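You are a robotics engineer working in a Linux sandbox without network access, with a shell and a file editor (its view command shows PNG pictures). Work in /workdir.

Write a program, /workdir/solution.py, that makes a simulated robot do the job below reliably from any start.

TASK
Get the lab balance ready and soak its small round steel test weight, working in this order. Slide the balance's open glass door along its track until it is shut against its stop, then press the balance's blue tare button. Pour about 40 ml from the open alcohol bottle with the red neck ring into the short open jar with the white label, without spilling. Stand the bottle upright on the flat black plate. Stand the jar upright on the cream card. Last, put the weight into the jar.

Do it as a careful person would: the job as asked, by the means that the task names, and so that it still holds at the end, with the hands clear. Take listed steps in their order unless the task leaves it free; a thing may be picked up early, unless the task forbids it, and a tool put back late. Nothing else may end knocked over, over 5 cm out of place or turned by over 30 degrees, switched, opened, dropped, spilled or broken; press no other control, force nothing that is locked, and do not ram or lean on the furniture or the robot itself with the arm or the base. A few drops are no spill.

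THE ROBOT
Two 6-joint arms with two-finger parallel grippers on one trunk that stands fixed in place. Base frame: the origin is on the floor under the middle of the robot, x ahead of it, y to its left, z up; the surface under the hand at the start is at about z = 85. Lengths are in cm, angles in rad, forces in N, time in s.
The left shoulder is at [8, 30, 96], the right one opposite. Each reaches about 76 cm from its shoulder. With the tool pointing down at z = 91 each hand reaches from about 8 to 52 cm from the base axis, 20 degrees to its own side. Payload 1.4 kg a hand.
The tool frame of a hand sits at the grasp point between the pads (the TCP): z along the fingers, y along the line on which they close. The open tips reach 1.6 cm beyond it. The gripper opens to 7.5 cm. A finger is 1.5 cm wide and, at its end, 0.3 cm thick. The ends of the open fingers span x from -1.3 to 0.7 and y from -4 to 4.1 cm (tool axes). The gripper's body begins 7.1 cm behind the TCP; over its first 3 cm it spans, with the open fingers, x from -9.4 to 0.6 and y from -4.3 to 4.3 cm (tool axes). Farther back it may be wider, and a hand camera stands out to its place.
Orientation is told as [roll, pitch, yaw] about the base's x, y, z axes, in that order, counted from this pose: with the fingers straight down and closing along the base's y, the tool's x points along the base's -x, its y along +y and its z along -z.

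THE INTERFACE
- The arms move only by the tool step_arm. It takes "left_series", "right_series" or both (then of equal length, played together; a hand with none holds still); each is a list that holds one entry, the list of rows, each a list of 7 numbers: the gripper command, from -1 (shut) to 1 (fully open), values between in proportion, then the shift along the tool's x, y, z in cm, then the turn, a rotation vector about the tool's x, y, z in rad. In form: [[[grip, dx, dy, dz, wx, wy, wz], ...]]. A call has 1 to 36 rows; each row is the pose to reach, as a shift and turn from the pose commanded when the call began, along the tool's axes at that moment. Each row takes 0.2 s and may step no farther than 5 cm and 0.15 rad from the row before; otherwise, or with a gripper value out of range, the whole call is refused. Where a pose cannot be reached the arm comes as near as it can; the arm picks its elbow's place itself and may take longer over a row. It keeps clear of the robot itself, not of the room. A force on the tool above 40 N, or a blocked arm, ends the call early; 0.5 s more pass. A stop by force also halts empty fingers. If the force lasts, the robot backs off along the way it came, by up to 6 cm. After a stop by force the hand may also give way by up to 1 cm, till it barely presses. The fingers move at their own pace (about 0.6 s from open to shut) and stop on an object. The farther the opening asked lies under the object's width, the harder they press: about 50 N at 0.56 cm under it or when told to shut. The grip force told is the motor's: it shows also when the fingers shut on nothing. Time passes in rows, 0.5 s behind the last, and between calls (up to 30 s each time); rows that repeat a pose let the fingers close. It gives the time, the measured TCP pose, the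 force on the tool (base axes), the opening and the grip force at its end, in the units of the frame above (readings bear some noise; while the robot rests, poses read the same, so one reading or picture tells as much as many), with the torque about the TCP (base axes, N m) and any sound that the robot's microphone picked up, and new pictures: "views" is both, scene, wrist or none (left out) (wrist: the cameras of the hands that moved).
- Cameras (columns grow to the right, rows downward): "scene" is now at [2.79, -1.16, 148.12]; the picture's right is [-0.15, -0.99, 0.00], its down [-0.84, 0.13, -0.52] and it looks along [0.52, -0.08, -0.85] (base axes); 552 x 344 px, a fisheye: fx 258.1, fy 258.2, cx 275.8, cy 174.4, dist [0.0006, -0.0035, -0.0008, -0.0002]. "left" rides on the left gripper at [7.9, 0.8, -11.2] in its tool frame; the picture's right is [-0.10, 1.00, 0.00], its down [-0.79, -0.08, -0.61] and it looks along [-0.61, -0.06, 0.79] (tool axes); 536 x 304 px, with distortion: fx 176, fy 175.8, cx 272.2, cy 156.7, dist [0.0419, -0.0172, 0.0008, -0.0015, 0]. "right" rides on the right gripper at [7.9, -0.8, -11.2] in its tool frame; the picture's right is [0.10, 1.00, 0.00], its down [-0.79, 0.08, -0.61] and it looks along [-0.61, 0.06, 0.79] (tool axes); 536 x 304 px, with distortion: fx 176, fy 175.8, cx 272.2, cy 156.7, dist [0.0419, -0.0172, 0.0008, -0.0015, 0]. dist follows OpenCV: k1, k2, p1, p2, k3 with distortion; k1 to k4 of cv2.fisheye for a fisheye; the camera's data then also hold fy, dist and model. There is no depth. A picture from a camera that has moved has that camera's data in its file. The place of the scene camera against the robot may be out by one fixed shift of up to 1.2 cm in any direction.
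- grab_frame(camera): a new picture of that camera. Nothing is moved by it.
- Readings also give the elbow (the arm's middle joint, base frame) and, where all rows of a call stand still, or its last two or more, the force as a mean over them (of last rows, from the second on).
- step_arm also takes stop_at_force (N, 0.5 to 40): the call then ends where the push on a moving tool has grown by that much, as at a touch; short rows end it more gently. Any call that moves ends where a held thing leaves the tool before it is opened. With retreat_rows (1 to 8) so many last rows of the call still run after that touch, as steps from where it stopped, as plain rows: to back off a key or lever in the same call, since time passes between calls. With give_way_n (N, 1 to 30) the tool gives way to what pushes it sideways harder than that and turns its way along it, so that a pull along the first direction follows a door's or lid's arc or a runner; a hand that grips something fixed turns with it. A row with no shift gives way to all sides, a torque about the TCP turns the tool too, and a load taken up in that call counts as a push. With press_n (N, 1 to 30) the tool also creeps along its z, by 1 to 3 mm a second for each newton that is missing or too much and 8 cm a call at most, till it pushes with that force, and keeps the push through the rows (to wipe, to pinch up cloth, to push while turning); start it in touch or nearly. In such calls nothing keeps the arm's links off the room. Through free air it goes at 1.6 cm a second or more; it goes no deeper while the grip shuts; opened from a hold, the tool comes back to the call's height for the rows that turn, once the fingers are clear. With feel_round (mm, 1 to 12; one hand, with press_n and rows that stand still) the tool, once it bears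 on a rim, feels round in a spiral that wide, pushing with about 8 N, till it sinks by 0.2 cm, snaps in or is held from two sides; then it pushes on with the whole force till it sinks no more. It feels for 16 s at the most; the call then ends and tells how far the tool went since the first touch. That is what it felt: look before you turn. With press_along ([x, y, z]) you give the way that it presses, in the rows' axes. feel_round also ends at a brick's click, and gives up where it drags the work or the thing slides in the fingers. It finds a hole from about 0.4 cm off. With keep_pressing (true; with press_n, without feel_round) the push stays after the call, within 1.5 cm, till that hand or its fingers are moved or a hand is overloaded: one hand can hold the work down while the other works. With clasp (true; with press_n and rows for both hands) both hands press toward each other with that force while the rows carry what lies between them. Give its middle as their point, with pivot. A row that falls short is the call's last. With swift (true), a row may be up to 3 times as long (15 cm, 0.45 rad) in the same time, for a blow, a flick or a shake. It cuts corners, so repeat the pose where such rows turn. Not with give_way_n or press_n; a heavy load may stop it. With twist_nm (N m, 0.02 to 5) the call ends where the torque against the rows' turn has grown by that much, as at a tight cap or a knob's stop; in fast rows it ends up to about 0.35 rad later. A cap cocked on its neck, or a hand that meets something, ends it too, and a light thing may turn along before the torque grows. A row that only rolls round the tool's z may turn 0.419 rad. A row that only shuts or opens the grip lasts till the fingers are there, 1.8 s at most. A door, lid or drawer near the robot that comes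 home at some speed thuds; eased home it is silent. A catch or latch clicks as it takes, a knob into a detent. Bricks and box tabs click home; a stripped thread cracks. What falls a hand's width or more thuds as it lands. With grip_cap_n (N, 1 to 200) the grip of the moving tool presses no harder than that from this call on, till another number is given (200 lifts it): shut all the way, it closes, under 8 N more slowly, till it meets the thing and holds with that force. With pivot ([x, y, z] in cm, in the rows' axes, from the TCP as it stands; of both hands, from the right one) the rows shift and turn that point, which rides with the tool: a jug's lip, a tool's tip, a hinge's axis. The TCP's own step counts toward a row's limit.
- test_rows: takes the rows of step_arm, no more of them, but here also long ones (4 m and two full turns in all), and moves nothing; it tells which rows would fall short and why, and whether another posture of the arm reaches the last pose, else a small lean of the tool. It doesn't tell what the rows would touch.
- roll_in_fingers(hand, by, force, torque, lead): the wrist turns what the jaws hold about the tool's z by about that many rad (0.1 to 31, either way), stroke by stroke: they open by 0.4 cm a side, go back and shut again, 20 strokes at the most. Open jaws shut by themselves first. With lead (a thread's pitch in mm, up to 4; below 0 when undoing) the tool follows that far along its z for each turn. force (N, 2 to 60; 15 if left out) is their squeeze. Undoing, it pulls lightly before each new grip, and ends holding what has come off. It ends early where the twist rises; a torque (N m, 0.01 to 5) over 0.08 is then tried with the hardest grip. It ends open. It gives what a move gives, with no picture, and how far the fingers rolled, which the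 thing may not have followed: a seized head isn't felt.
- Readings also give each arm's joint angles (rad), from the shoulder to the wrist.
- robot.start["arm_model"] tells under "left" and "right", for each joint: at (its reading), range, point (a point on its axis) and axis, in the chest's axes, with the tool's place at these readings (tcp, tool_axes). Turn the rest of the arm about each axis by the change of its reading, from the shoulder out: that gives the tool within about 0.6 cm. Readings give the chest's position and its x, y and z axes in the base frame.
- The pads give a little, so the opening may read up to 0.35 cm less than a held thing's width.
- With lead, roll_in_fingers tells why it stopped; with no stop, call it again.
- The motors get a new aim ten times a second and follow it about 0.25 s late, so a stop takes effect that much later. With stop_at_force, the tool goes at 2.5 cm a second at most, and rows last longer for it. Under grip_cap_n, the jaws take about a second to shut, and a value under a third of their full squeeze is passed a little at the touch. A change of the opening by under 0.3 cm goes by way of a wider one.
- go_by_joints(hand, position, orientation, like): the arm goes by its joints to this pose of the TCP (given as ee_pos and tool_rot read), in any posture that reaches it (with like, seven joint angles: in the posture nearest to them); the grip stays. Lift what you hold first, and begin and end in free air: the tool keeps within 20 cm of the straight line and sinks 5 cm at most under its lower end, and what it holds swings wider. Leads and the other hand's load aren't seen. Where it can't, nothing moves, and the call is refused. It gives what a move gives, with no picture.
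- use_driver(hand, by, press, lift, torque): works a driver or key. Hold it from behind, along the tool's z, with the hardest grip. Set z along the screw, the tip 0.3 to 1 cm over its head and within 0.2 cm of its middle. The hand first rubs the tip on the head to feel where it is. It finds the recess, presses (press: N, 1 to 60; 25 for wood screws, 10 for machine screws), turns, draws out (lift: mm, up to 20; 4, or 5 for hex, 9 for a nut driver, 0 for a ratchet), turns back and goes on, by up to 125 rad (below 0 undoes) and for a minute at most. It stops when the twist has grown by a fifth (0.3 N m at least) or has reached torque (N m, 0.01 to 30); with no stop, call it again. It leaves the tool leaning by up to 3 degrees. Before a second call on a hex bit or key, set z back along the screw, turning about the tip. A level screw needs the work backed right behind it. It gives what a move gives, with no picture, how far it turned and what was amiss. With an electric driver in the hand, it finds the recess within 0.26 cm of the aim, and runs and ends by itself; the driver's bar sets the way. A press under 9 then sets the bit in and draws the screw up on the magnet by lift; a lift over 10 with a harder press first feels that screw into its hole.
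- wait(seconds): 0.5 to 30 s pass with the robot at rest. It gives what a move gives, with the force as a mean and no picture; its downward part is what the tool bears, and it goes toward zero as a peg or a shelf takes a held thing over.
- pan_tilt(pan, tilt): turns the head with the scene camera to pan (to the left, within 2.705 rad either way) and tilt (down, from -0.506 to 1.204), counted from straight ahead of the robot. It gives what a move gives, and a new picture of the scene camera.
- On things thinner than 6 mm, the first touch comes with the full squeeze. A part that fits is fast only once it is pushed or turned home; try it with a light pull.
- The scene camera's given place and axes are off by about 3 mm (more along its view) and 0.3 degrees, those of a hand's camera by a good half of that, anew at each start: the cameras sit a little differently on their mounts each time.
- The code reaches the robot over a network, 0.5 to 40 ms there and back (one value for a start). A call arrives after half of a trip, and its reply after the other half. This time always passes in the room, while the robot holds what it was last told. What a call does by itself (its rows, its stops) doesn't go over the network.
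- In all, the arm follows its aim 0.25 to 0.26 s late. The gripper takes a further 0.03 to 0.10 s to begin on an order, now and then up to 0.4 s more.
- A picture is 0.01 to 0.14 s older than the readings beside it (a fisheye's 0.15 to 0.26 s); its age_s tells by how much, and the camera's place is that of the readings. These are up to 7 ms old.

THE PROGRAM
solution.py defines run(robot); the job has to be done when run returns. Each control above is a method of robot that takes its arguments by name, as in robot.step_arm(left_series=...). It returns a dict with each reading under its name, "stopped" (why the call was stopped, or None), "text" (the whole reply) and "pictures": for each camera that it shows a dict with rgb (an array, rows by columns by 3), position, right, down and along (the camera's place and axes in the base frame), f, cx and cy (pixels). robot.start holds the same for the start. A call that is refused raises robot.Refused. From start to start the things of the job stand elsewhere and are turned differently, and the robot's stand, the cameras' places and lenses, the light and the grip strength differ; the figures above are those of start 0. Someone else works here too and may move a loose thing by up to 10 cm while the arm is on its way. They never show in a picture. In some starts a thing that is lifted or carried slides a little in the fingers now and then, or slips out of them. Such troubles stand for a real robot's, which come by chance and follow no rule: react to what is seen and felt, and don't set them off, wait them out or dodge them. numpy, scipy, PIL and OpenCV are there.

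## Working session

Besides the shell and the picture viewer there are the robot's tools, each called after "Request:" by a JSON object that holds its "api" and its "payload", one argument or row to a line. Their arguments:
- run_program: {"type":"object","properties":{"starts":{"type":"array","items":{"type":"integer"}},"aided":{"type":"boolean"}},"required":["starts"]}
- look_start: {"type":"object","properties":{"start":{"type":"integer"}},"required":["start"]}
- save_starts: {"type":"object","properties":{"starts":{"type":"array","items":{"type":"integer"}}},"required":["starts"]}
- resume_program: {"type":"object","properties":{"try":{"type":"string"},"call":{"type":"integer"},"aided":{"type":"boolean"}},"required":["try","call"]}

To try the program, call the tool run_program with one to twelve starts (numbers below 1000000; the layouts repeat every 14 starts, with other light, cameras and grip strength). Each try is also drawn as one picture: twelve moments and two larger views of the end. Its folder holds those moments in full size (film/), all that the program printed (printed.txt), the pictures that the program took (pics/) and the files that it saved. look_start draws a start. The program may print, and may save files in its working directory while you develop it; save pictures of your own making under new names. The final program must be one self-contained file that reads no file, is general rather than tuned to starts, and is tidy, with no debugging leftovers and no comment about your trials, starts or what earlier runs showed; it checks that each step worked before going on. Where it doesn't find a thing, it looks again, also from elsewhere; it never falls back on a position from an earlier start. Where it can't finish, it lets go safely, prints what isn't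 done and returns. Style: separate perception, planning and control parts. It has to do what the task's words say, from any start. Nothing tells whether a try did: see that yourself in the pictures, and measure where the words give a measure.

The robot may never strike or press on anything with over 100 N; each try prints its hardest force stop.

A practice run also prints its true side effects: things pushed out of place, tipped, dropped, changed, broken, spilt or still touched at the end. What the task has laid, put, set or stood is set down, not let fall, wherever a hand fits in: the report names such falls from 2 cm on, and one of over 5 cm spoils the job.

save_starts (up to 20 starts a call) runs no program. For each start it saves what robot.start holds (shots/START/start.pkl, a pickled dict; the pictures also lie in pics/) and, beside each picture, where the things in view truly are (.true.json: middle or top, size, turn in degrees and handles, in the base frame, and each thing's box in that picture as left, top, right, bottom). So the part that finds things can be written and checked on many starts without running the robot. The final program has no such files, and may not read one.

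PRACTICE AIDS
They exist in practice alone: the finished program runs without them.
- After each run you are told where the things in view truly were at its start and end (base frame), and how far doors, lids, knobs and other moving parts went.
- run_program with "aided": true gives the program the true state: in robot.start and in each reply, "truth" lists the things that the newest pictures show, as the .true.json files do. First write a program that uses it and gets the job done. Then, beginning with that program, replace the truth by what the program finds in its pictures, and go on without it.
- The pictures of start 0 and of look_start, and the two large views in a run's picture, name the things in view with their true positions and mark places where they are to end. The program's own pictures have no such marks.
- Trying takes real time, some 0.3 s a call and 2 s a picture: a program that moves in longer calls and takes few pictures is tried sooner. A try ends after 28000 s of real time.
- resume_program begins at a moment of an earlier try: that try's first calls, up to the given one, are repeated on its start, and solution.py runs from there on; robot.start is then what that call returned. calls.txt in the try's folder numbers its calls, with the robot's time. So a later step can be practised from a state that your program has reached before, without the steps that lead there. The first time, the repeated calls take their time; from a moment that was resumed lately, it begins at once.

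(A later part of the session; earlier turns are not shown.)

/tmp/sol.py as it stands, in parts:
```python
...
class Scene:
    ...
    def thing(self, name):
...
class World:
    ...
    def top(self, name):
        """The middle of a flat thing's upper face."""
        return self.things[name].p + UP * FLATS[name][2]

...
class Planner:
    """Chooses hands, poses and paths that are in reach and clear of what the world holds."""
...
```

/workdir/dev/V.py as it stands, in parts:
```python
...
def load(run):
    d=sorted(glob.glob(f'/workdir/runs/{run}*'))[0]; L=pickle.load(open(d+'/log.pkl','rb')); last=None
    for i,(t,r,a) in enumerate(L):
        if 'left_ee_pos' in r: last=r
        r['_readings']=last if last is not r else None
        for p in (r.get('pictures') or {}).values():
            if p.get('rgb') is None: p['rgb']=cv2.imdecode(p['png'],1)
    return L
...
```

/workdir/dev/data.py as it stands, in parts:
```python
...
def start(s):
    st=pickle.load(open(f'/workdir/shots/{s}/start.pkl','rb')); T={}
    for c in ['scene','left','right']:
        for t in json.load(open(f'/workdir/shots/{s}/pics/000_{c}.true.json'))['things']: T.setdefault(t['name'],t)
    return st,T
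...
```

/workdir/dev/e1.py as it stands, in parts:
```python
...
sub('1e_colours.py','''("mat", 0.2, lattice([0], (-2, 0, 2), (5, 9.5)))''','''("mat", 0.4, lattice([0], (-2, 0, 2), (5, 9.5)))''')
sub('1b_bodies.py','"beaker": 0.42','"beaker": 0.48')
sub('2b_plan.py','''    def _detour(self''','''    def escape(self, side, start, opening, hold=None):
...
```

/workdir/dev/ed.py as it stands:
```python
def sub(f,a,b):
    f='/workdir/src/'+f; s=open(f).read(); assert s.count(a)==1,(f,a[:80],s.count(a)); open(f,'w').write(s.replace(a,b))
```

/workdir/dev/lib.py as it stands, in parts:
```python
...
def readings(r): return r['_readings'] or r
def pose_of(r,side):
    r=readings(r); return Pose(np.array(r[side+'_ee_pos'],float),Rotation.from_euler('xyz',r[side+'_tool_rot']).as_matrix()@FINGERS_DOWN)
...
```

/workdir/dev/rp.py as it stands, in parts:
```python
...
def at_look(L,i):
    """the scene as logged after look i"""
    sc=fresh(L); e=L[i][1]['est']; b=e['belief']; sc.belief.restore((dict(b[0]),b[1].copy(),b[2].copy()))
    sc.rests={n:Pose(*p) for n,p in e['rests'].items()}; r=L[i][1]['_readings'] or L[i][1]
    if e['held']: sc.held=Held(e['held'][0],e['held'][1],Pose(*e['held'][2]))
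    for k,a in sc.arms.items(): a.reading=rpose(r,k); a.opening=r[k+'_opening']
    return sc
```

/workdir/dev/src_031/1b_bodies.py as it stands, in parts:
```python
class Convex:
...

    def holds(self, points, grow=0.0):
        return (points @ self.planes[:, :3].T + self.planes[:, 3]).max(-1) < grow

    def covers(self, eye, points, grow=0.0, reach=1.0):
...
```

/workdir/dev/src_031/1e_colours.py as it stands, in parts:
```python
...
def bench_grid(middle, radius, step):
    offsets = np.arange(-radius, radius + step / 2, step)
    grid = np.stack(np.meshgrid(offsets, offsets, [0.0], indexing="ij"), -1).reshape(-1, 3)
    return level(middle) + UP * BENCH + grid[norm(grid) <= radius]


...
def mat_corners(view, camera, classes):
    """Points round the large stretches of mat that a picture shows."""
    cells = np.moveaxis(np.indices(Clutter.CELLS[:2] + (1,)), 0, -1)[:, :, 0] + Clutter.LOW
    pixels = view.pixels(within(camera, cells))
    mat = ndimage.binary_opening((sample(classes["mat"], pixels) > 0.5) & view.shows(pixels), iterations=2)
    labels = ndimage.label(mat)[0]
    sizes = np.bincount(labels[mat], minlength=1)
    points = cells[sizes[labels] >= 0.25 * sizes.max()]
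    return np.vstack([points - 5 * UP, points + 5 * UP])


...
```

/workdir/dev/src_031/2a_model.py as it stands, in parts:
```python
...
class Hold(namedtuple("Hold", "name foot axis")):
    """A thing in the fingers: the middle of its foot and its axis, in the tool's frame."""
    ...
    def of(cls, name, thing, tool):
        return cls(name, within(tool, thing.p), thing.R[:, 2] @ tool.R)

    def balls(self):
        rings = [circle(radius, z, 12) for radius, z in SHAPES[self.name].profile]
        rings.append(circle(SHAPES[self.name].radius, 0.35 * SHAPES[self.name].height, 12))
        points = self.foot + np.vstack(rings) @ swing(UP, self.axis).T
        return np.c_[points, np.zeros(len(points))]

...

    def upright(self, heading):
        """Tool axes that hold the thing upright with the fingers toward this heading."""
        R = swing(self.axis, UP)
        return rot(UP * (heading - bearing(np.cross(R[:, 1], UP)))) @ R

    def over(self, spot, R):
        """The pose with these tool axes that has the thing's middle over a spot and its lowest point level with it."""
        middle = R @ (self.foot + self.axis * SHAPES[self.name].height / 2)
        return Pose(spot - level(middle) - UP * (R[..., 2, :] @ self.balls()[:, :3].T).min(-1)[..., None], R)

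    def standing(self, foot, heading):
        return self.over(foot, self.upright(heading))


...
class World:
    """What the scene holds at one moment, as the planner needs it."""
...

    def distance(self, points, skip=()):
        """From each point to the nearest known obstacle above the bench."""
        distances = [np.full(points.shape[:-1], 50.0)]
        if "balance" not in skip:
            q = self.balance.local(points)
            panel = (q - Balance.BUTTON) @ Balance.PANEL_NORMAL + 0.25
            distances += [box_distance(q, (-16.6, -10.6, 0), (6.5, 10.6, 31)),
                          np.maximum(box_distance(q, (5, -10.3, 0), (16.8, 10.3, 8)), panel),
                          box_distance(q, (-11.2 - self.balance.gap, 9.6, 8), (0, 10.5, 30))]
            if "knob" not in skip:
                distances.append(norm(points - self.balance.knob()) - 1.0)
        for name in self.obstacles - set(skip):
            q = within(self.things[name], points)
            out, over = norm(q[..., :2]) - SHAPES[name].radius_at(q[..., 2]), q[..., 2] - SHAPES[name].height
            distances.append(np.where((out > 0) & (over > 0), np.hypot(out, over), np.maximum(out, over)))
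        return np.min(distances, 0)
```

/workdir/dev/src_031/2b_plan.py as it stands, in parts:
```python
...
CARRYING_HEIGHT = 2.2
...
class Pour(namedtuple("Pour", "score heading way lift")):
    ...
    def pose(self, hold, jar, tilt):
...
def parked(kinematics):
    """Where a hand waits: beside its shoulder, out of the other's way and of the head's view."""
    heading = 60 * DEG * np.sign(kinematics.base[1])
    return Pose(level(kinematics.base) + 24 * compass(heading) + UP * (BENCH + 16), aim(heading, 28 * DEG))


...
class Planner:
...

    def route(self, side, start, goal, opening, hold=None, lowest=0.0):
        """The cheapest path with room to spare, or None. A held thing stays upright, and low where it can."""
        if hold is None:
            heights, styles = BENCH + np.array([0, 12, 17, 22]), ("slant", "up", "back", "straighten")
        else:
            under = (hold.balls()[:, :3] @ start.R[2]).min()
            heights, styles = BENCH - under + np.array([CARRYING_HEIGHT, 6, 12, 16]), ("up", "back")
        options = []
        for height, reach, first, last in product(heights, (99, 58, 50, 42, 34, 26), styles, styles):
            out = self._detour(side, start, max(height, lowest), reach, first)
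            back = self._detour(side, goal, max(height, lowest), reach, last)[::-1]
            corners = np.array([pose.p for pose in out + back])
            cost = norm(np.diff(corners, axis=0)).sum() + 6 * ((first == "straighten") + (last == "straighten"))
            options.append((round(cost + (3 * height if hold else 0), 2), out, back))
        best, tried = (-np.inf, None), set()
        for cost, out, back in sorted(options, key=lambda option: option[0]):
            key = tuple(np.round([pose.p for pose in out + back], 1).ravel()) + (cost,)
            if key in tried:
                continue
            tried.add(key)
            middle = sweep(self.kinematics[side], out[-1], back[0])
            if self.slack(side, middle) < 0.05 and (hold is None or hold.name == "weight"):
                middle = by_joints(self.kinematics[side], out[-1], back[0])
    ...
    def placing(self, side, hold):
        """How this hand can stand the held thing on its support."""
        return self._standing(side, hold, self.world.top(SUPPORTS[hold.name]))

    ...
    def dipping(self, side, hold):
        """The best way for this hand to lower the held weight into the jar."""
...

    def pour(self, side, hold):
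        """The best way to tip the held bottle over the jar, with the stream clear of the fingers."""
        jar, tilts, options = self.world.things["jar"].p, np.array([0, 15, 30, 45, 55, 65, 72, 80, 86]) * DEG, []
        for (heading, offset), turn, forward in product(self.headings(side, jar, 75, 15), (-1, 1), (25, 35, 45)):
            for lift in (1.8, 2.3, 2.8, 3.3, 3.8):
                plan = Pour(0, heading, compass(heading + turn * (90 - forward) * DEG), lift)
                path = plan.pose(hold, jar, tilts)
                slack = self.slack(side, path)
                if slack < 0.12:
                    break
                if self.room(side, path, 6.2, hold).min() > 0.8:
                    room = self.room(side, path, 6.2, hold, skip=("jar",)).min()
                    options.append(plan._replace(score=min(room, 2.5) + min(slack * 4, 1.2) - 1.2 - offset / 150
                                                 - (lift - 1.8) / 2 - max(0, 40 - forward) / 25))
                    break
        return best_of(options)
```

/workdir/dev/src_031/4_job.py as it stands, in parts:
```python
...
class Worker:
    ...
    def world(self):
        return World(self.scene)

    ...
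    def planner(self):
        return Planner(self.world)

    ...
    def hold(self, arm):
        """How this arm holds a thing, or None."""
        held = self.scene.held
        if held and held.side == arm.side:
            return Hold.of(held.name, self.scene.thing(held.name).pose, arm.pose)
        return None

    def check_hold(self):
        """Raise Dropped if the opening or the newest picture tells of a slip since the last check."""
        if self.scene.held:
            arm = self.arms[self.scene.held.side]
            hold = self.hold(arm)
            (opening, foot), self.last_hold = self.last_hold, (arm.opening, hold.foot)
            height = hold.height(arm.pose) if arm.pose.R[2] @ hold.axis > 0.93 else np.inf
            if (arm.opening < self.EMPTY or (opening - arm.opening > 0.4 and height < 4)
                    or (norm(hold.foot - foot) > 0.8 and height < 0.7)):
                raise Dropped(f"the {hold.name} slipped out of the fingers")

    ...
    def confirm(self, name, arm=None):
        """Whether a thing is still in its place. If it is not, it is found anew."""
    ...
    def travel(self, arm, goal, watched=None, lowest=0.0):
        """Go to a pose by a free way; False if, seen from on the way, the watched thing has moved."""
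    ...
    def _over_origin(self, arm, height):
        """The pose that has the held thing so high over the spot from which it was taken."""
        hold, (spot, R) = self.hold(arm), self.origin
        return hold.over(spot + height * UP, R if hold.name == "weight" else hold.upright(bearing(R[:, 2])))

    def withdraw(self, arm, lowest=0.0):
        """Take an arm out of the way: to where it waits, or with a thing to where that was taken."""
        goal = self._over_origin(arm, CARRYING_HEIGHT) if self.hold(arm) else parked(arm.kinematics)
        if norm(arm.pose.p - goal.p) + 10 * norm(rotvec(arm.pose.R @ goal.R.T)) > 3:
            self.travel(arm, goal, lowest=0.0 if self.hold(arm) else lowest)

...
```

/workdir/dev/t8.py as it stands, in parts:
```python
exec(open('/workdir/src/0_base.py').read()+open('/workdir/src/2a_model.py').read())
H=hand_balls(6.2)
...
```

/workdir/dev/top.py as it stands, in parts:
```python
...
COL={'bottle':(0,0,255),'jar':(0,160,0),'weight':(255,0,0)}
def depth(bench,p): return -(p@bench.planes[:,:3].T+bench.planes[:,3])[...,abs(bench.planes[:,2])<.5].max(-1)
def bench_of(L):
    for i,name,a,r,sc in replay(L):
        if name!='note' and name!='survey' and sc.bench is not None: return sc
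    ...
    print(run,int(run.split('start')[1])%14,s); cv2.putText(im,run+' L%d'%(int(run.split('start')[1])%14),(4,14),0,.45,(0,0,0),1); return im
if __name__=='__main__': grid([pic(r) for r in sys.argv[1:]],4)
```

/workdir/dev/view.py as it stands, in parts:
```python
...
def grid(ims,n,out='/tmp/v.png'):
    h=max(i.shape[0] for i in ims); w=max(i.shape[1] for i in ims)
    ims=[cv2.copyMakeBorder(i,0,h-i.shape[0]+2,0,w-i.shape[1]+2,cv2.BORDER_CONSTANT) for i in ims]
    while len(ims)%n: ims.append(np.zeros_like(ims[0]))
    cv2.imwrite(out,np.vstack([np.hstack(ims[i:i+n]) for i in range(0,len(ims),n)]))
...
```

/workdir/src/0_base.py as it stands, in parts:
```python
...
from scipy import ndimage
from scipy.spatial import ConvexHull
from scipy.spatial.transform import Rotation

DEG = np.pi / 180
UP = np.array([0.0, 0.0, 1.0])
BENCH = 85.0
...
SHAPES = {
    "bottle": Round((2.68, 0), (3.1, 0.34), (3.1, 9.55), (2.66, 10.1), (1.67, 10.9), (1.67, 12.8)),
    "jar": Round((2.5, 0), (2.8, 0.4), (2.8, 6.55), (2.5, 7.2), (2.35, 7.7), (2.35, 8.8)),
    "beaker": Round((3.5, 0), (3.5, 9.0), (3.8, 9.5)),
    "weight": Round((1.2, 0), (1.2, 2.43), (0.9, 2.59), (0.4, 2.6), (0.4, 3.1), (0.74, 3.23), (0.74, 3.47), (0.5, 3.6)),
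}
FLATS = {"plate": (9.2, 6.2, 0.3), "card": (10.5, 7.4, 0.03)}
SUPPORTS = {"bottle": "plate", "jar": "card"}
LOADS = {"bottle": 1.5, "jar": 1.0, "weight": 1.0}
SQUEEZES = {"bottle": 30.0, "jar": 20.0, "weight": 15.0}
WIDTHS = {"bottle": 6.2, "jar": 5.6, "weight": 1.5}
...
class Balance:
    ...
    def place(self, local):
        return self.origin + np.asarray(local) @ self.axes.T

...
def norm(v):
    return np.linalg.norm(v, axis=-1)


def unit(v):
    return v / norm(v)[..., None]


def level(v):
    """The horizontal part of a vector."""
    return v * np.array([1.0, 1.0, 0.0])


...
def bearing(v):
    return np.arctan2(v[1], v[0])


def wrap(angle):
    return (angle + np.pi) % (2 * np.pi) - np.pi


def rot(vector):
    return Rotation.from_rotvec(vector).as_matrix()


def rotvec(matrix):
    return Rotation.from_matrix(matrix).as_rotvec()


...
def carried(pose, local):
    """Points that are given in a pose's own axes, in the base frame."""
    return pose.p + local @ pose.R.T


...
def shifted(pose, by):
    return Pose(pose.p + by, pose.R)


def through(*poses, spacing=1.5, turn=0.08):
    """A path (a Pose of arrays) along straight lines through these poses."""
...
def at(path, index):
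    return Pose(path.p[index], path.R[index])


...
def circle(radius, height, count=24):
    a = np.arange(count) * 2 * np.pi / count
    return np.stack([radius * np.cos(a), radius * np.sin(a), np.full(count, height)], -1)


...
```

```bash
cd /workdir/dev && export MALLOC_TRIM_THRESHOLD_=1000000000 MALLOC_MMAP_THRESHOLD_=1000000000; cat > t10.py <<'EOF'
from V import *
for run,a,b in (('014_start11',188,204),('020_start14',150,163),('021_start27',138,146),('024_start17',20,28),('019_start11',250,256),('024_start23',170,178)):
    L=load(run); print('==',run)
    for i in range(a,min(b,len(L))):
        t,r,x=L[i]; T=[(q['centre'],q['yaw'],q['tilt']) for q in r.get('truth',[]) if q['name']=='test weight']
        side='left' if (x and 'left_series' in x['args']) else 'right' if (x and 'right_series' in x['args']) else None
        print(i,t[-28:],x['tool'],'%.1f'%readings(r)['time'],(pose_of(r,side).p, readings(r)[side+'_opening'],len(x['args'][side+'_series'][0])) if side else '',T,(r.get('stopped') or '')[:40],'thud' if 'thud' in r.get('text','') else '')
EOF
python3 t10.py
```

```text
== 014_start11
188 oak/holding/_grip:1863/align step_arm 336.7 (array([50.59, 45.99, 89.63]), 4.97, 4) [([50.8, 46.0, 86.8], 51.0, 0)]  
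189 ing/_grip:1863/align/confirm grab_frame 336.7  [([50.8, 46.0, 86.8], 51.0, 0)]  
190 soak/holding/_grip:1864 step_arm 338.9 (array([50.77, 46.05, 89.68]), 1.36, 4) [([50.8, 45.9, 86.8], 51.0, 1)]  
191 soak/holding/_grip:1868 step_arm 340.9 (array([50.6 , 45.98, 91.42]), 1.36, 7) [([50.6, 45.9, 88.5], 51.0, 1)]  
192 soak/holding/_grip:1869 grab_frame 340.9  [([50.6, 45.9, 88.5], 51.0, 1)]  
193 soak/_dip:2080/travel step_arm 343.4 (array([52.1 , 39.86, 92.55]), 0.01, 15) [([48.9, 48.3, 86.2], 34.0, 90)] stopped in row 7 (left hand): the held t 
194 soak/_dip:2080/travel wait 344.6  [([48.9, 48.3, 86.2], 34.0, 90)]  
195 recover step_arm 346.3 (array([52.07, 39.88, 92.55]), 5.06, 4) [([48.9, 48.3, 86.2], 34.0, 90)]  
196 recover step_arm 348.5 (array([49.79, 39.6 , 96.06]), 5.06, 8) [([48.9, 48.3, 86.2], 34.0, 90)]  
197 cover/search/withdraw/travel step_arm 352.1 (array([ 17.65,  51.63, 101.49]), 5.06, 15) [([48.9, 48.3, 86.2], 34.0, 90)]  
198 recover/search/head_pictures pan_tilt 353.1  [([48.9, 48.3, 86.2], 34.0, 90)]  
199 soak/holding/confirm grab_frame 353.1  [([48.9, 48.3, 86.2], 34.0, 90)]  
== 020_start14
150 soak/holding/_grip:2011 step_arm 267.6 (array([42.75, 34.98, 91.58]), 1.41, 7) [([42.9, 34.8, 88.6], 108.0, 1)]  
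151 soak/holding/_grip:2012 grab_frame 267.6  [([42.9, 34.8, 88.6], 108.0, 1)]  
152 soak/_dip:2238/travel step_arm 270.4 (array([43.56, 27.52, 92.21]), 1.41, 8) [([43.7, 27.6, 89.2], 97.0, 1)]  
153 oak/_dip:2238/travel/confirm grab_frame 270.4  [([43.7, 27.6, 89.2], 97.0, 1)]  
154 soak/_dip:2238/travel step_arm 273.4 (array([42.59, 17.67, 92.5 ]), 0.01, 10) [([41.5, 20.9, 86.2], 145.0, 90)] stopped in row 10 (left hand): the held  
155 soak/_dip:2238/travel wait 274.5  [([41.5, 20.9, 86.2], 145.0, 90)]  
156 recover step_arm 277.1 (array([42.55, 17.76, 98.25]), 0.01, 10) [([41.5, 20.9, 86.2], 145.0, 90)]  
157 cover/search/withdraw/travel step_arm 281.1 (array([ 17.47,  51.45, 101.83]), 0.01, 17) [([41.5, 20.9, 86.2], 145.0, 90)]  
158 recover/search/head_pictures pan_tilt 282.1  [([41.5, 20.9, 86.2], 145.0, 90)]  
159 soak/holding/inspect_weight step_arm 284.8 (array([ 17.46,  51.45, 101.82]), 5.02, 4) [([41.5, 20.9, 86.2], 145.0, 90)]  
160 olding/inspect_weight/travel step_arm 288.2 (array([36.49, 20.93, 94.13]), 5.02, 14) [([41.5, 20.9, 86.2], 145.0, 90)]  
161 soak/holding/inspect_weight grab_frame 288.2  [([41.5, 20.9, 86.2], 145.0, 90)]  
162 soak/holding/travel step_arm 299.2 (array([39.94, 17.54, 91.01]), 5.02, 19) [([41.5, 20.9, 86.2], 145.0, 90)]  
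== 021_start27
138 ing/_grip:2015/align/confirm grab_frame 241.4  [([63.4, -10.3, 86.8], -179.0, 0)]  
139 soak/holding/_grip:2016 step_arm 243.6 (array([63.01, -9.63, 90.34]), 1.4, 4) [([63.4, -10.3, 86.8], -179.0, 0)]  
140 soak/holding/_grip:2020 step_arm 245.6 (array([63.12, -9.65, 92.91]), 0.03, 7) [([63.8, -5.7, 85.6], -174.0, 172)]  
141 recover step_arm 246.6 (array([63.47, -9.61, 93.41]), 0.03, 10) [([42.9, 65.1, 3.9], 174.0, 61)] stopped in row 3 (right hand): the held  thud
142 recover wait 247.8  [([43.1, 65.4, 1.2], -162.0, 90)]  
143 recover step_arm 250.1 (array([62.84, -9.65, 98.08]), 0.03, 9) [([43.1, 65.4, 1.2], -162.0, 90)]  
144 cover/search/withdraw/travel step_arm 255.5 (array([ 17.27, -51.73, 101.97]), 0.03, 23) [([43.1, 65.4, 1.2], -162.0, 90)]  
145 recover/search/head_pictures pan_tilt 256.5  [([43.1, 65.4, 1.2], -162.0, 90)]  
== 024_start17
20 holding/_grip:2016/align step_arm 41.4 (array([43.48, 37.38, 89.54]), 4.99, 4) [([43.7, 37.2, 86.8], -104.0, 0)]  
21 ing/_grip:2016/align/confirm grab_frame 41.4  [([43.7, 37.2, 86.8], -104.0, 0)]  
22 holding/_grip:2017 step_arm 45.4 (array([43.57, 37.3 , 89.59]), 2.3, 4) [([43.7, 37.2, 86.8], -105.0, 0)]  
23 holding/_grip:2021 step_arm 46.9 (array([43.76, 37.37, 90.76]), 1.15, 7) [([43.5, 37.0, 86.8], -106.0, 0)] stopped in row 5 (left hand): the held t 
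24 holding/_grip:2021 wait 48.0  [([43.5, 37.1, 86.8], -105.0, 0)]  
25 recover step_arm 50.6 (array([43.54, 37.48, 96.27]), 0.01, 10) [([43.5, 37.1, 86.8], -105.0, 0)]  
26 cover/search/withdraw/travel step_arm 54.3 (array([ 16.83,  51.56, 101.61]), 0.01, 14) [([43.5, 37.1, 86.8], -105.0, 0)]  
27 recover/search/head_pictures pan_tilt 55.3  [([43.5, 37.1, 86.8], -105.0, 0)]  
== 019_start11
250 oak/holding/_grip:2006/align step_arm 462.6 (array([49.78, 35.84, 89.77]), 5.0, 4) [([50.0, 35.9, 86.8], -114.0, 0)]  
251 ing/_grip:2006/align/confirm grab_frame 462.6  [([50.0, 35.9, 86.8], -114.0, 0)]  
252 soak/holding/_grip:2007 step_arm 465.4 (array([49.78, 35.75, 89.74]), 1.38, 4) [([50.0, 35.8, 86.8], -113.0, 0)]  
253 soak/holding/_grip:2011 step_arm 467.4 (array([49.87, 35.78, 92.18]), 0.0, 7) [([49.7, 35.6, 86.8], -107.0, 0)]  
254 stand_down/withdraw/travel step_arm 468.4 (array([49.87, 35.81, 92.22]), 0.0, 14) [([49.7, 35.6, 86.8], -107.0, 0)] stopped in row 1 (left hand): the held t 
255 stand_down/withdraw/travel wait 469.5  [([49.7, 35.6, 86.8], -107.0, 0)]  
== 024_start23
170 holding/_grip:2017 step_arm 329.3 (array([47.56, 31.84, 89.25]), 1.44, 4) [([47.9, 31.9, 86.8], -81.0, 0)]  
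171 holding/_grip:2021 step_arm 331.3 (array([47.52, 31.82, 91.36]), 1.44, 7) [([47.8, 31.8, 88.9], -81.0, 0)]  
172 holding/_grip:2022 grab_frame 331.3  [([47.8, 31.8, 88.9], -81.0, 0)]  
173 withdraw/travel step_arm 335.2 (array([47.41, 31.99, 92.16]), 0.0, 19) [([47.4, 35.0, 86.2], 11.0, 90)] stopped in row 8 (left hand): the held t 
174 withdraw/travel wait 336.3  [([47.4, 35.0, 86.2], 11.0, 90)]  
175 recover step_arm 338.9 (array([47.52, 31.97, 97.98]), 0.0, 10) [([47.4, 35.0, 86.2], 11.0, 90)]  
176 cover/search/withdraw/travel step_arm 342.9 (array([ 17.77,  51.06, 101.49]), 0.0, 16) [([47.4, 35.0, 86.2], 11.0, 90)]  
177 recover/search/head_pictures pan_tilt 343.9  [([47.4, 35.0, 86.2], 11.0, 90)]  
```

```bash
cd /workdir && cp -r src dev/src_034
cat dev/ed.py; grep -n "def bench_grid" -A8 src/*.py; grep -n "CARRYING_HEIGHT\|bench.holds\|\.holds(" src/*.py
```

```text
def sub(f,a,b):
    f='/workdir/src/'+f; s=open(f).read(); assert s.count(a)==1,(f,a[:80],s.count(a)); open(f,'w').write(s.replace(a,b))
src/1e_colours.py:7:def bench_grid(middle, radius, step):
src/1e_colours.py-8-    offsets = np.arange(-radius, radius + step / 2, step)
src/1e_colours.py-9-    grid = np.stack(np.meshgrid(offsets, offsets, [0.0], indexing="ij"), -1).reshape(-1, 3)
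src/1e_colours.py-10-    return level(middle) + UP * BENCH + grid[norm(grid) <= radius]
src/1e_colours.py-11-
src/1e_colours.py-12-
src/1e_colours.py-13-def colour_classes(view, camera):
src/1e_colours.py-14-    """How much each pixel looks like each material, judged against the bench's blue mat."""
src/1e_colours.py-15-    logs = np.log(np.float32(view.rgb) + 6)
src/1e_colours.py:171:        taken[..., 0] &= (sample(classes["clear"], pixels[:, :, 0]) < 0.2) & bench.holds(cells[:, :, 0], -2)
src/1f_scene.py:282:        beside = np.zeros_like(known) if self.bench is None else ~self.bench.holds(spots)
src/1f_scene.py:290:        feet = feet[self.bench.holds(feet, 2.5)]
src/1f_scene.py:293:            feet = feet[~np.any([part.holds(local, SHAPES[name].radius - 0.8) for part in BODIES[other].parts], 0)]
src/2a_model.py:167:        return spots[self.bench.holds(spots, -4) & (np.min(gaps, 0) > 6)]
src/2b_plan.py:10:CARRYING_HEIGHT = 2.2
src/2b_plan.py:171:            heights, styles = BENCH - under + np.array([CARRYING_HEIGHT, 6, 12, 16]), ("up", "back")
src/4_job.py:206:        goal = self._over_origin(arm, CARRYING_HEIGHT) if self.hold(arm) else parked(arm.kinematics)
src/4_job.py:270:            arm.move(shifted(arm.pose, CARRYING_HEIGHT * UP), speed=4.0, force=UP * LOADS[name])
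src/4_job.py:486:            above = partial(pose, CARRYING_HEIGHT)
src/4_job.py:515:        beside = self.hold(arm).over(self.place("jar") - 7 * unit(level(plan.R[:, 2])) + CARRYING_HEIGHT * UP, plan.R)
```

```bash
cd /workdir/dev && cat > /tmp/e.py <<'EOF'
import sys; sys.path.insert(0,'/workdir/dev')
from ed import sub
sub('0_base.py','''from scipy.spatial import ConvexHull
''','''from scipy.sparse.csgraph import dijkstra
from scipy.spatial import ConvexHull, KDTree
''')
sub('0_base.py','''LOADS = {''','''CARRYING_HEIGHTS = {"bottle": 2.2, "jar": 2.2, "weight": 1.4}
LOADS = {''')
sub('2b_plan.py','''CARRYING_HEIGHT = 2.2
''','')
sub('1b_bodies.py','''    def holds(self, points, grow=0.0):
        return (points @ self.planes[:, :3].T + self.planes[:, 3]).max(-1) < grow
''','''    def depth(self, points):
        return -(points @ self.planes[:, :3].T + self.planes[:, 3]).max(-1)

    def holds(self, points, grow=0.0):
        return self.depth(points) > -grow
''')
sub('1e_colours.py','np.vstack([points - 5 * UP, points + 5 * UP])','np.vstack([points - 40 * UP, points + 40 * UP])')
sub('2a_model.py','''    def upright(self, heading):''','''    def spot(self, tool):
        """The point of the bench that is then under its middle."""
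        return level(carried(tool, self.foot + self.axis * SHAPES[self.name].height / 2)) + BENCH * UP

    def upright(self, heading):''')
sub('2a_model.py','''    def distance(self, points, skip=()):
        """From each point to the nearest known''','''    def hazard(self, feet):
        """What a cm of carrying costs at these points: more where a thing that slips would fall far or off the edge."""
        return 1 + 6 * np.clip(np.maximum(8 - self.bench.depth(feet), feet[..., 2] - BENCH - 2.5) / 8, 0, 1)

    def distance(self, points, skip=()):
        """From each point to the nearest known''')
sub('2b_plan.py','''        """The cheapest path with room to spare, or None. A held thing stays upright, and low where it can."""
        if hold is None:
            heights, styles = BENCH + np.array([0, 12, 17, 22]), ("slant", "up", "back", "straighten")
        else:
            under = (hold.balls()[:, :3] @ start.R[2]).min()
            heights, styles = BENCH - under + np.array([CARRYING_HEIGHT, 6, 12, 16]), ("up", "back")
''','''        """The cheapest path with room to spare, or None. A held thing stays upright, and low where it can."""
        if hold is None:
            heights, styles = BENCH + np.array([0, 12, 17, 22]), ("slant", "up", "back", "straighten")
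        elif (low := self._low_route(side, start, goal, opening, hold)) is not None:
            return low
        else:
            under = (hold.balls()[:, :3] @ start.R[2]).min()
            heights, styles = BENCH - under + np.array([CARRYING_HEIGHTS[hold.name], 6, 12, 16]), ("up", "back")
''')
sub('2b_plan.py','''            cost = norm(np.diff(corners, axis=0)).sum() + 6 * ((first == "straighten") + (last == "straighten"))
            options.append((round(cost + (3 * height if hold else 0), 2), out, back))
''','''            prices = self.world.hazard((corners[1:] + corners[:-1]) / 2 + under * UP) if hold else 1
            cost = (prices * norm(np.diff(corners, axis=0))).sum() + 6 * [first, last].count("straighten")
            options.append((round(cost, 2), out, back))
''')
sub('2b_plan.py','''    def route(self, side, start, goal, opening, hold=None, lowest=0.0):
''','''    def _low_route(self, side, start, goal, opening, hold):
        """The least hazardous way to carry a thing just over the bench, round what stands there; or None."""
        ends, base = np.array([hold.spot(start), hold.spot(goal)]), self.kinematics[side].base
        length = norm(ends[1] - ends[0])
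        spots = np.vstack([ends, bench_grid(ends.mean(0), length / 2 + 12, 1.5)])
        away, turns = norm(spots[:, None] - ends), wrap(bearing((spots - base).T) - bearing(ends[0] - base))
        twist = rotvec(rot(-turns[1] * UP) @ goal.R @ start.R.T)
        R = rot(np.outer(turns, UP)) @ rot(np.outer(away[:, 0] / (away.sum(1) + 1e-9), twist)) @ start.R
        poses = hold.over(spots + CARRYING_HEIGHTS[hold.name] * UP, R)
        room = self.room(side, poses, opening, hold)
        if length < 3 or room[:2].min() < 0.3:
            return None
        prices = self.world.hazard(spots) + 2 * np.maximum(3 - room, 0)
        prices[room < np.minimum(2.5, (room[:2] + 0.2 * away).min(1)) - 0.3] = np.inf
        links = KDTree(spots).sparse_distance_matrix(KDTree(spots), 3.4, output_type="coo_matrix")
        links.data = (links.data + 0.05) * (prices[links.row] + prices[links.col])
        costs, onward = dijkstra(links, indices=1, return_predecessors=True)
        if costs[0] == np.inf:
            return None
        nodes = [0]
        while nodes[-1] != 1:
            nodes.append(onward[nodes[-1]])
        path = through(start, *[at(poses, node) for node in nodes], goal)
        room = self.room(side, path, opening, hold)
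        return path if room.min() > min(0.6, room[0] - 0.2, room[-1] - 0.2) else None

    def route(self, side, start, goal, opening, hold=None, lowest=0.0):
''')
sub('2b_plan.py','''    def pour(self, side, hold):''','''    def beside_jar(self, side, hold, start, R):
        """The pose with these tool axes to which the held weight is best brought before it goes over the rim."""
        spots = self.world.things["jar"].p + circle(7.5, 0)
        poses = hold.over(spots + CARRYING_HEIGHTS["weight"] * UP, np.tile(R, (len(spots), 1, 1)))
        costs = 3 * self.world.hazard(spots) + norm(spots - hold.spot(start))
        costs[self.room(side, poses, WIDTHS["weight"], hold) < 2.2] = np.inf
        return at(poses, costs.argmin()) if costs.min() < np.inf else None

    def pour(self, side, hold):''')
sub('4_job.py','''        goal = self._over_origin(arm, CARRYING_HEIGHT) if self.hold(arm) else parked(arm.kinematics)
''','''        hold = self.hold(arm)
        goal = self._over_origin(arm, CARRYING_HEIGHTS[hold.name]) if hold else parked(arm.kinematics)
''')
sub('4_job.py','lowest=0.0 if self.hold(arm) else lowest)','lowest=0.0 if hold else lowest)')
sub('4_job.py','shifted(arm.pose, CARRYING_HEIGHT * UP)','shifted(arm.pose, CARRYING_HEIGHTS[name] * UP)')
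sub('4_job.py','partial(pose, CARRYING_HEIGHT)','partial(pose, CARRYING_HEIGHTS[name])')
sub('4_job.py','''        beside = self.hold(arm).over(self.place("jar") - 7 * unit(level(plan.R[:, 2])) + CARRYING_HEIGHT * UP, plan.R)
        if self.planner.room(arm.side, through(beside, beside), arm.opening, self.hold(arm)).min() > 1.5:
            if not (self.travel(arm, beside, "jar") and self.confirm("jar", arm)):
                return False
''','''        beside = self.planner.beside_jar(arm.side, self.hold(arm), arm.pose, plan.R)
        if beside is not None and not (self.travel(arm, beside, "jar") and self.confirm("jar", arm)):
            return False
''')
EOF
python3 /tmp/e.py; grep -n "def turns" -A3 ../src/*.py
cat > top2.py <<'EOF'
# top2.py RUN... : top views of the routes that the current planner makes from the logged lifts
from top import *
import time
def lifts(L):
    """index of the look after each first lift"""
    seen={}
    for i,(t,r,a) in enumerate(L):
        if r.get('est') and r['est']['held'] and '_grip' in t: seen.setdefault(r['est']['held'][1],i)
    return seen
def pic2(run):
    L=load(run); s0=bench_of(L); S=4.5; im=np.full((330,420,3),255,np.uint8); txt=''
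    c=s0.thing('card').pose.p if 'card' in s0.rests else np.array([45,0,0])
    px=lambda p: np.int32(np.stack([210-(p[...,1]-c[1])*S,230-(p[...,0]-c[0])*S],-1))
    cv2.fillPoly(im,[cv2.convexHull(px(s0.bench.corners))],(235,220,200))
    for name,i in lifts(L).items():
        sc=at_look(L,i); sc.bench,sc.clutter=s0.bench,s0.clutter; w=World(sc); P=Planner(w); side=sc.held.side
        tool=sc.arms[side].tool().pose; hold=Hold.of(name,sc.thing(name).pose,tool); op=sc.arms[side].opening; jar=w.things['jar'].p
        if name=='bottle':
            cv2.polylines(im,[px(w.balance.place([(-16.6,-10.6,0),(16.8,-10.6,0),(16.8,10.6,0),(-16.6,10.6,0)]))],1,(90,90,90))
            for n,p in w.things.items():
                if n in SHAPES: cv2.circle(im,tuple(px(p.p).tolist()),int(SHAPES[n].radius*S),COL.get(n,(90,90,90)),1)
                if n in FLATS: cv2.polylines(im,[px(carried(p,np.array([(-1,-1,0),(1,-1,0),(1,1,0),(-1,1,0)])*FLATS[n]/2))],1,(0,0,0))
        if name=='weight':
            d=P.dipping(side,hold); goals=[P.beside_jar(side,hold,tool,d.R),d.poses(hold,jar)[0]]
        else:
            goals=[hold.standing(w.top(SUPPORTS[name])+2.2*UP,P.placing(side,hold).heading)]
            if name=='bottle': g=P.pour(side,hold); goals.insert(0,g.pose(hold,jar,0.)); txt+=' %s h%.0f w%.0f s%.1f'%(side[0],g.heading/DEG,bearing(g.way)/DEG,g.score)
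        pts=[]; txt+=' '+name[:3]; rooms=[]
        for g in goals:
            if g is None: txt+=' NONE'; continue
            t=time.process_time(); path=P.route(side,tool,g,op,hold); t=time.process_time()-t; low=P._low_route(side,tool,g,op,hold) is not None
            pts.append(np.array([carried(at(path,k),hold.foot) for k in range(len(path.p))])); rooms.append(P.room(side,path,op,hold).min()); tool=g; txt+=' %s%.1fs'%('L' if low else 'r',t)
        pts=np.vstack(pts); cv2.polylines(im,[px(pts)],0,COL[name],1,cv2.LINE_AA); d=depth(s0.bench,pts); seg=norm(np.diff(pts,axis=0))
        txt+=' len %.0f <0:%.0f <3:%.0f z%.0f room %.1f |'%(seg.sum(),seg[d[1:]<0].sum(),seg[d[1:]<3].sum(),pts[:,2].max()-BENCH,min(rooms))
    print(run[9:],'L%d'%(int(run.split('start')[1])%14),txt); cv2.putText(im,run+' L%d'%(int(run.split('start')[1])%14),(4,14),0,.45,(0,0,0),1); return im
if __name__=='__main__': grid([pic2(r) for r in sys.argv[1:]],4)
EOF
export MALLOC_TRIM_THRESHOLD_=1000000000 MALLOC_MMAP_THRESHOLD_=1000000000; python3 top2.py 031_start112 031_start113 031_start114 031_start115 031_start116 031_start117 031_start118 031_start119 031_start120 031_start121 028_start109 031_start110 031_start125
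```

```text
../src/1d_belief.py:67:def turns(point, axes):
../src/1d_belief.py-68-    return np.c_[axes, np.cross(point, axes)]
../src/1d_belief.py-69-
../src/1d_belief.py-70-
112 L0  l h-16 w-61 s2.2 bot L0.3s L0.2s len 86 <0:0 <3:29 z2 room 2.3 | jar L0.1s len 13 <0:0 <3:0 z2 room 3.1 | wei L0.2s r0.2s len 46 <0:0 <3:1 z12 room 1.5 |
113 L1  r h25 w-40 s1.0 bot L0.4s L0.4s len 82 <0:0 <3:0 z3 room 2.6 | jar L0.1s len 11 <0:0 <3:1 z2 room 2.8 | wei L0.2s r0.2s len 35 <0:0 <3:4 z12 room 1.5 |
114 L2  r h29 w-26 s1.6 bot L0.4s L0.4s len 102 <0:25 <3:31 z2 room 2.5 | jar L0.1s len 21 <0:0 <3:0 z2 room 3.1 | wei L0.2s r0.2s len 44 <0:0 <3:0 z12 room 1.5 |
115 L3  l h-13 w-58 s2.2 bot L0.2s L0.4s len 93 <0:0 <3:13 z2 room 2.3 | jar L0.1s len 18 <0:0 <3:0 z2 room 2.8 | wei L0.2s r0.2s len 50 <0:0 <3:2 z12 room 1.5 |
116 L4  l h4 w49 s2.2 bot L0.4s L0.2s len 82 <0:4 <3:10 z2 room 2.3 | jar L0.2s len 30 <0:0 <3:0 z2 room 3.0 | wei L0.2s r0.2s len 52 <0:0 <3:3 z12 room 1.5 |
117 L5  r h11 w-44 s1.6 bot L0.4s L0.4s len 89 <0:25 <3:33 z2 room 2.4 | jar L0.1s len 11 <0:0 <3:0 z2 room 3.1 | wei L0.2s r0.3s len 42 <0:0 <3:2 z12 room 1.5 |
118 L6  l h-21 w-66 s2.2 bot L0.4s L0.4s len 85 <0:21 <3:38 z2 room 2.5 | jar L0.1s len 14 <0:0 <3:0 z2 room 3.0 | wei L0.2s r1.4s len 48 <0:0 <3:5 z12 room 1.5 |
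119 L7  r h23 w-22 s2.1 bot L0.3s L0.3s len 96 <0:34 <3:40 z2 room 2.5 | jar L0.1s len 25 <0:0 <3:1 z2 room 3.2 | wei L0.3s r1.4s len 55 <0:0 <3:7 z12 room 1.2 |
120 L8  l h-13 w-58 s2.0 bot L0.4s L0.4s len 97 <0:20 <3:37 z2 room 2.5 | jar L0.1s len 14 <0:0 <3:0 z2 room 3.0 | wei L0.3s r0.1s len 51 <0:0 <3:2 z12 room 1.5 |
121 L9  l h-12 w-57 s2.2 bot L0.4s L0.3s len 85 <0:4 <3:33 z2 room 2.3 | jar L0.1s len 14 <0:0 <3:0 z2 room 3.0 | wei L0.2s r0.3s len 37 <0:0 <3:0 z12 room 1.5 |
109 L11  l h-6 w-51 s2.0 bot L0.4s L0.4s len 112 <0:37 <3:45 z2 room 2.6 | jar L0.1s len 20 <0:0 <3:0 z2 room 2.9 | wei L0.3s r0.2s len 52 <0:0 <3:0 z12 room 1.5 |
110 L12  r h27 w-38 s1.0 bot L0.5s L0.5s len 105 <0:32 <3:38 z2 room 2.3 | jar L0.2s len 20 <0:0 <3:0 z2 room 2.9 | wei L0.2s r0.3s len 42 <0:0 <3:0 z12 room 1.5 |
125 L13  r h-1 w44 s2.2 bot L0.1s L0.1s len 38 <0:0 <3:0 z2 room 2.5 | jar L0.1s len 18 <0:0 <3:0 z2 room 3.1 | wei L0.2s r0.2s len 57 <0:0 <3:3 z12 room 1.5 |
```

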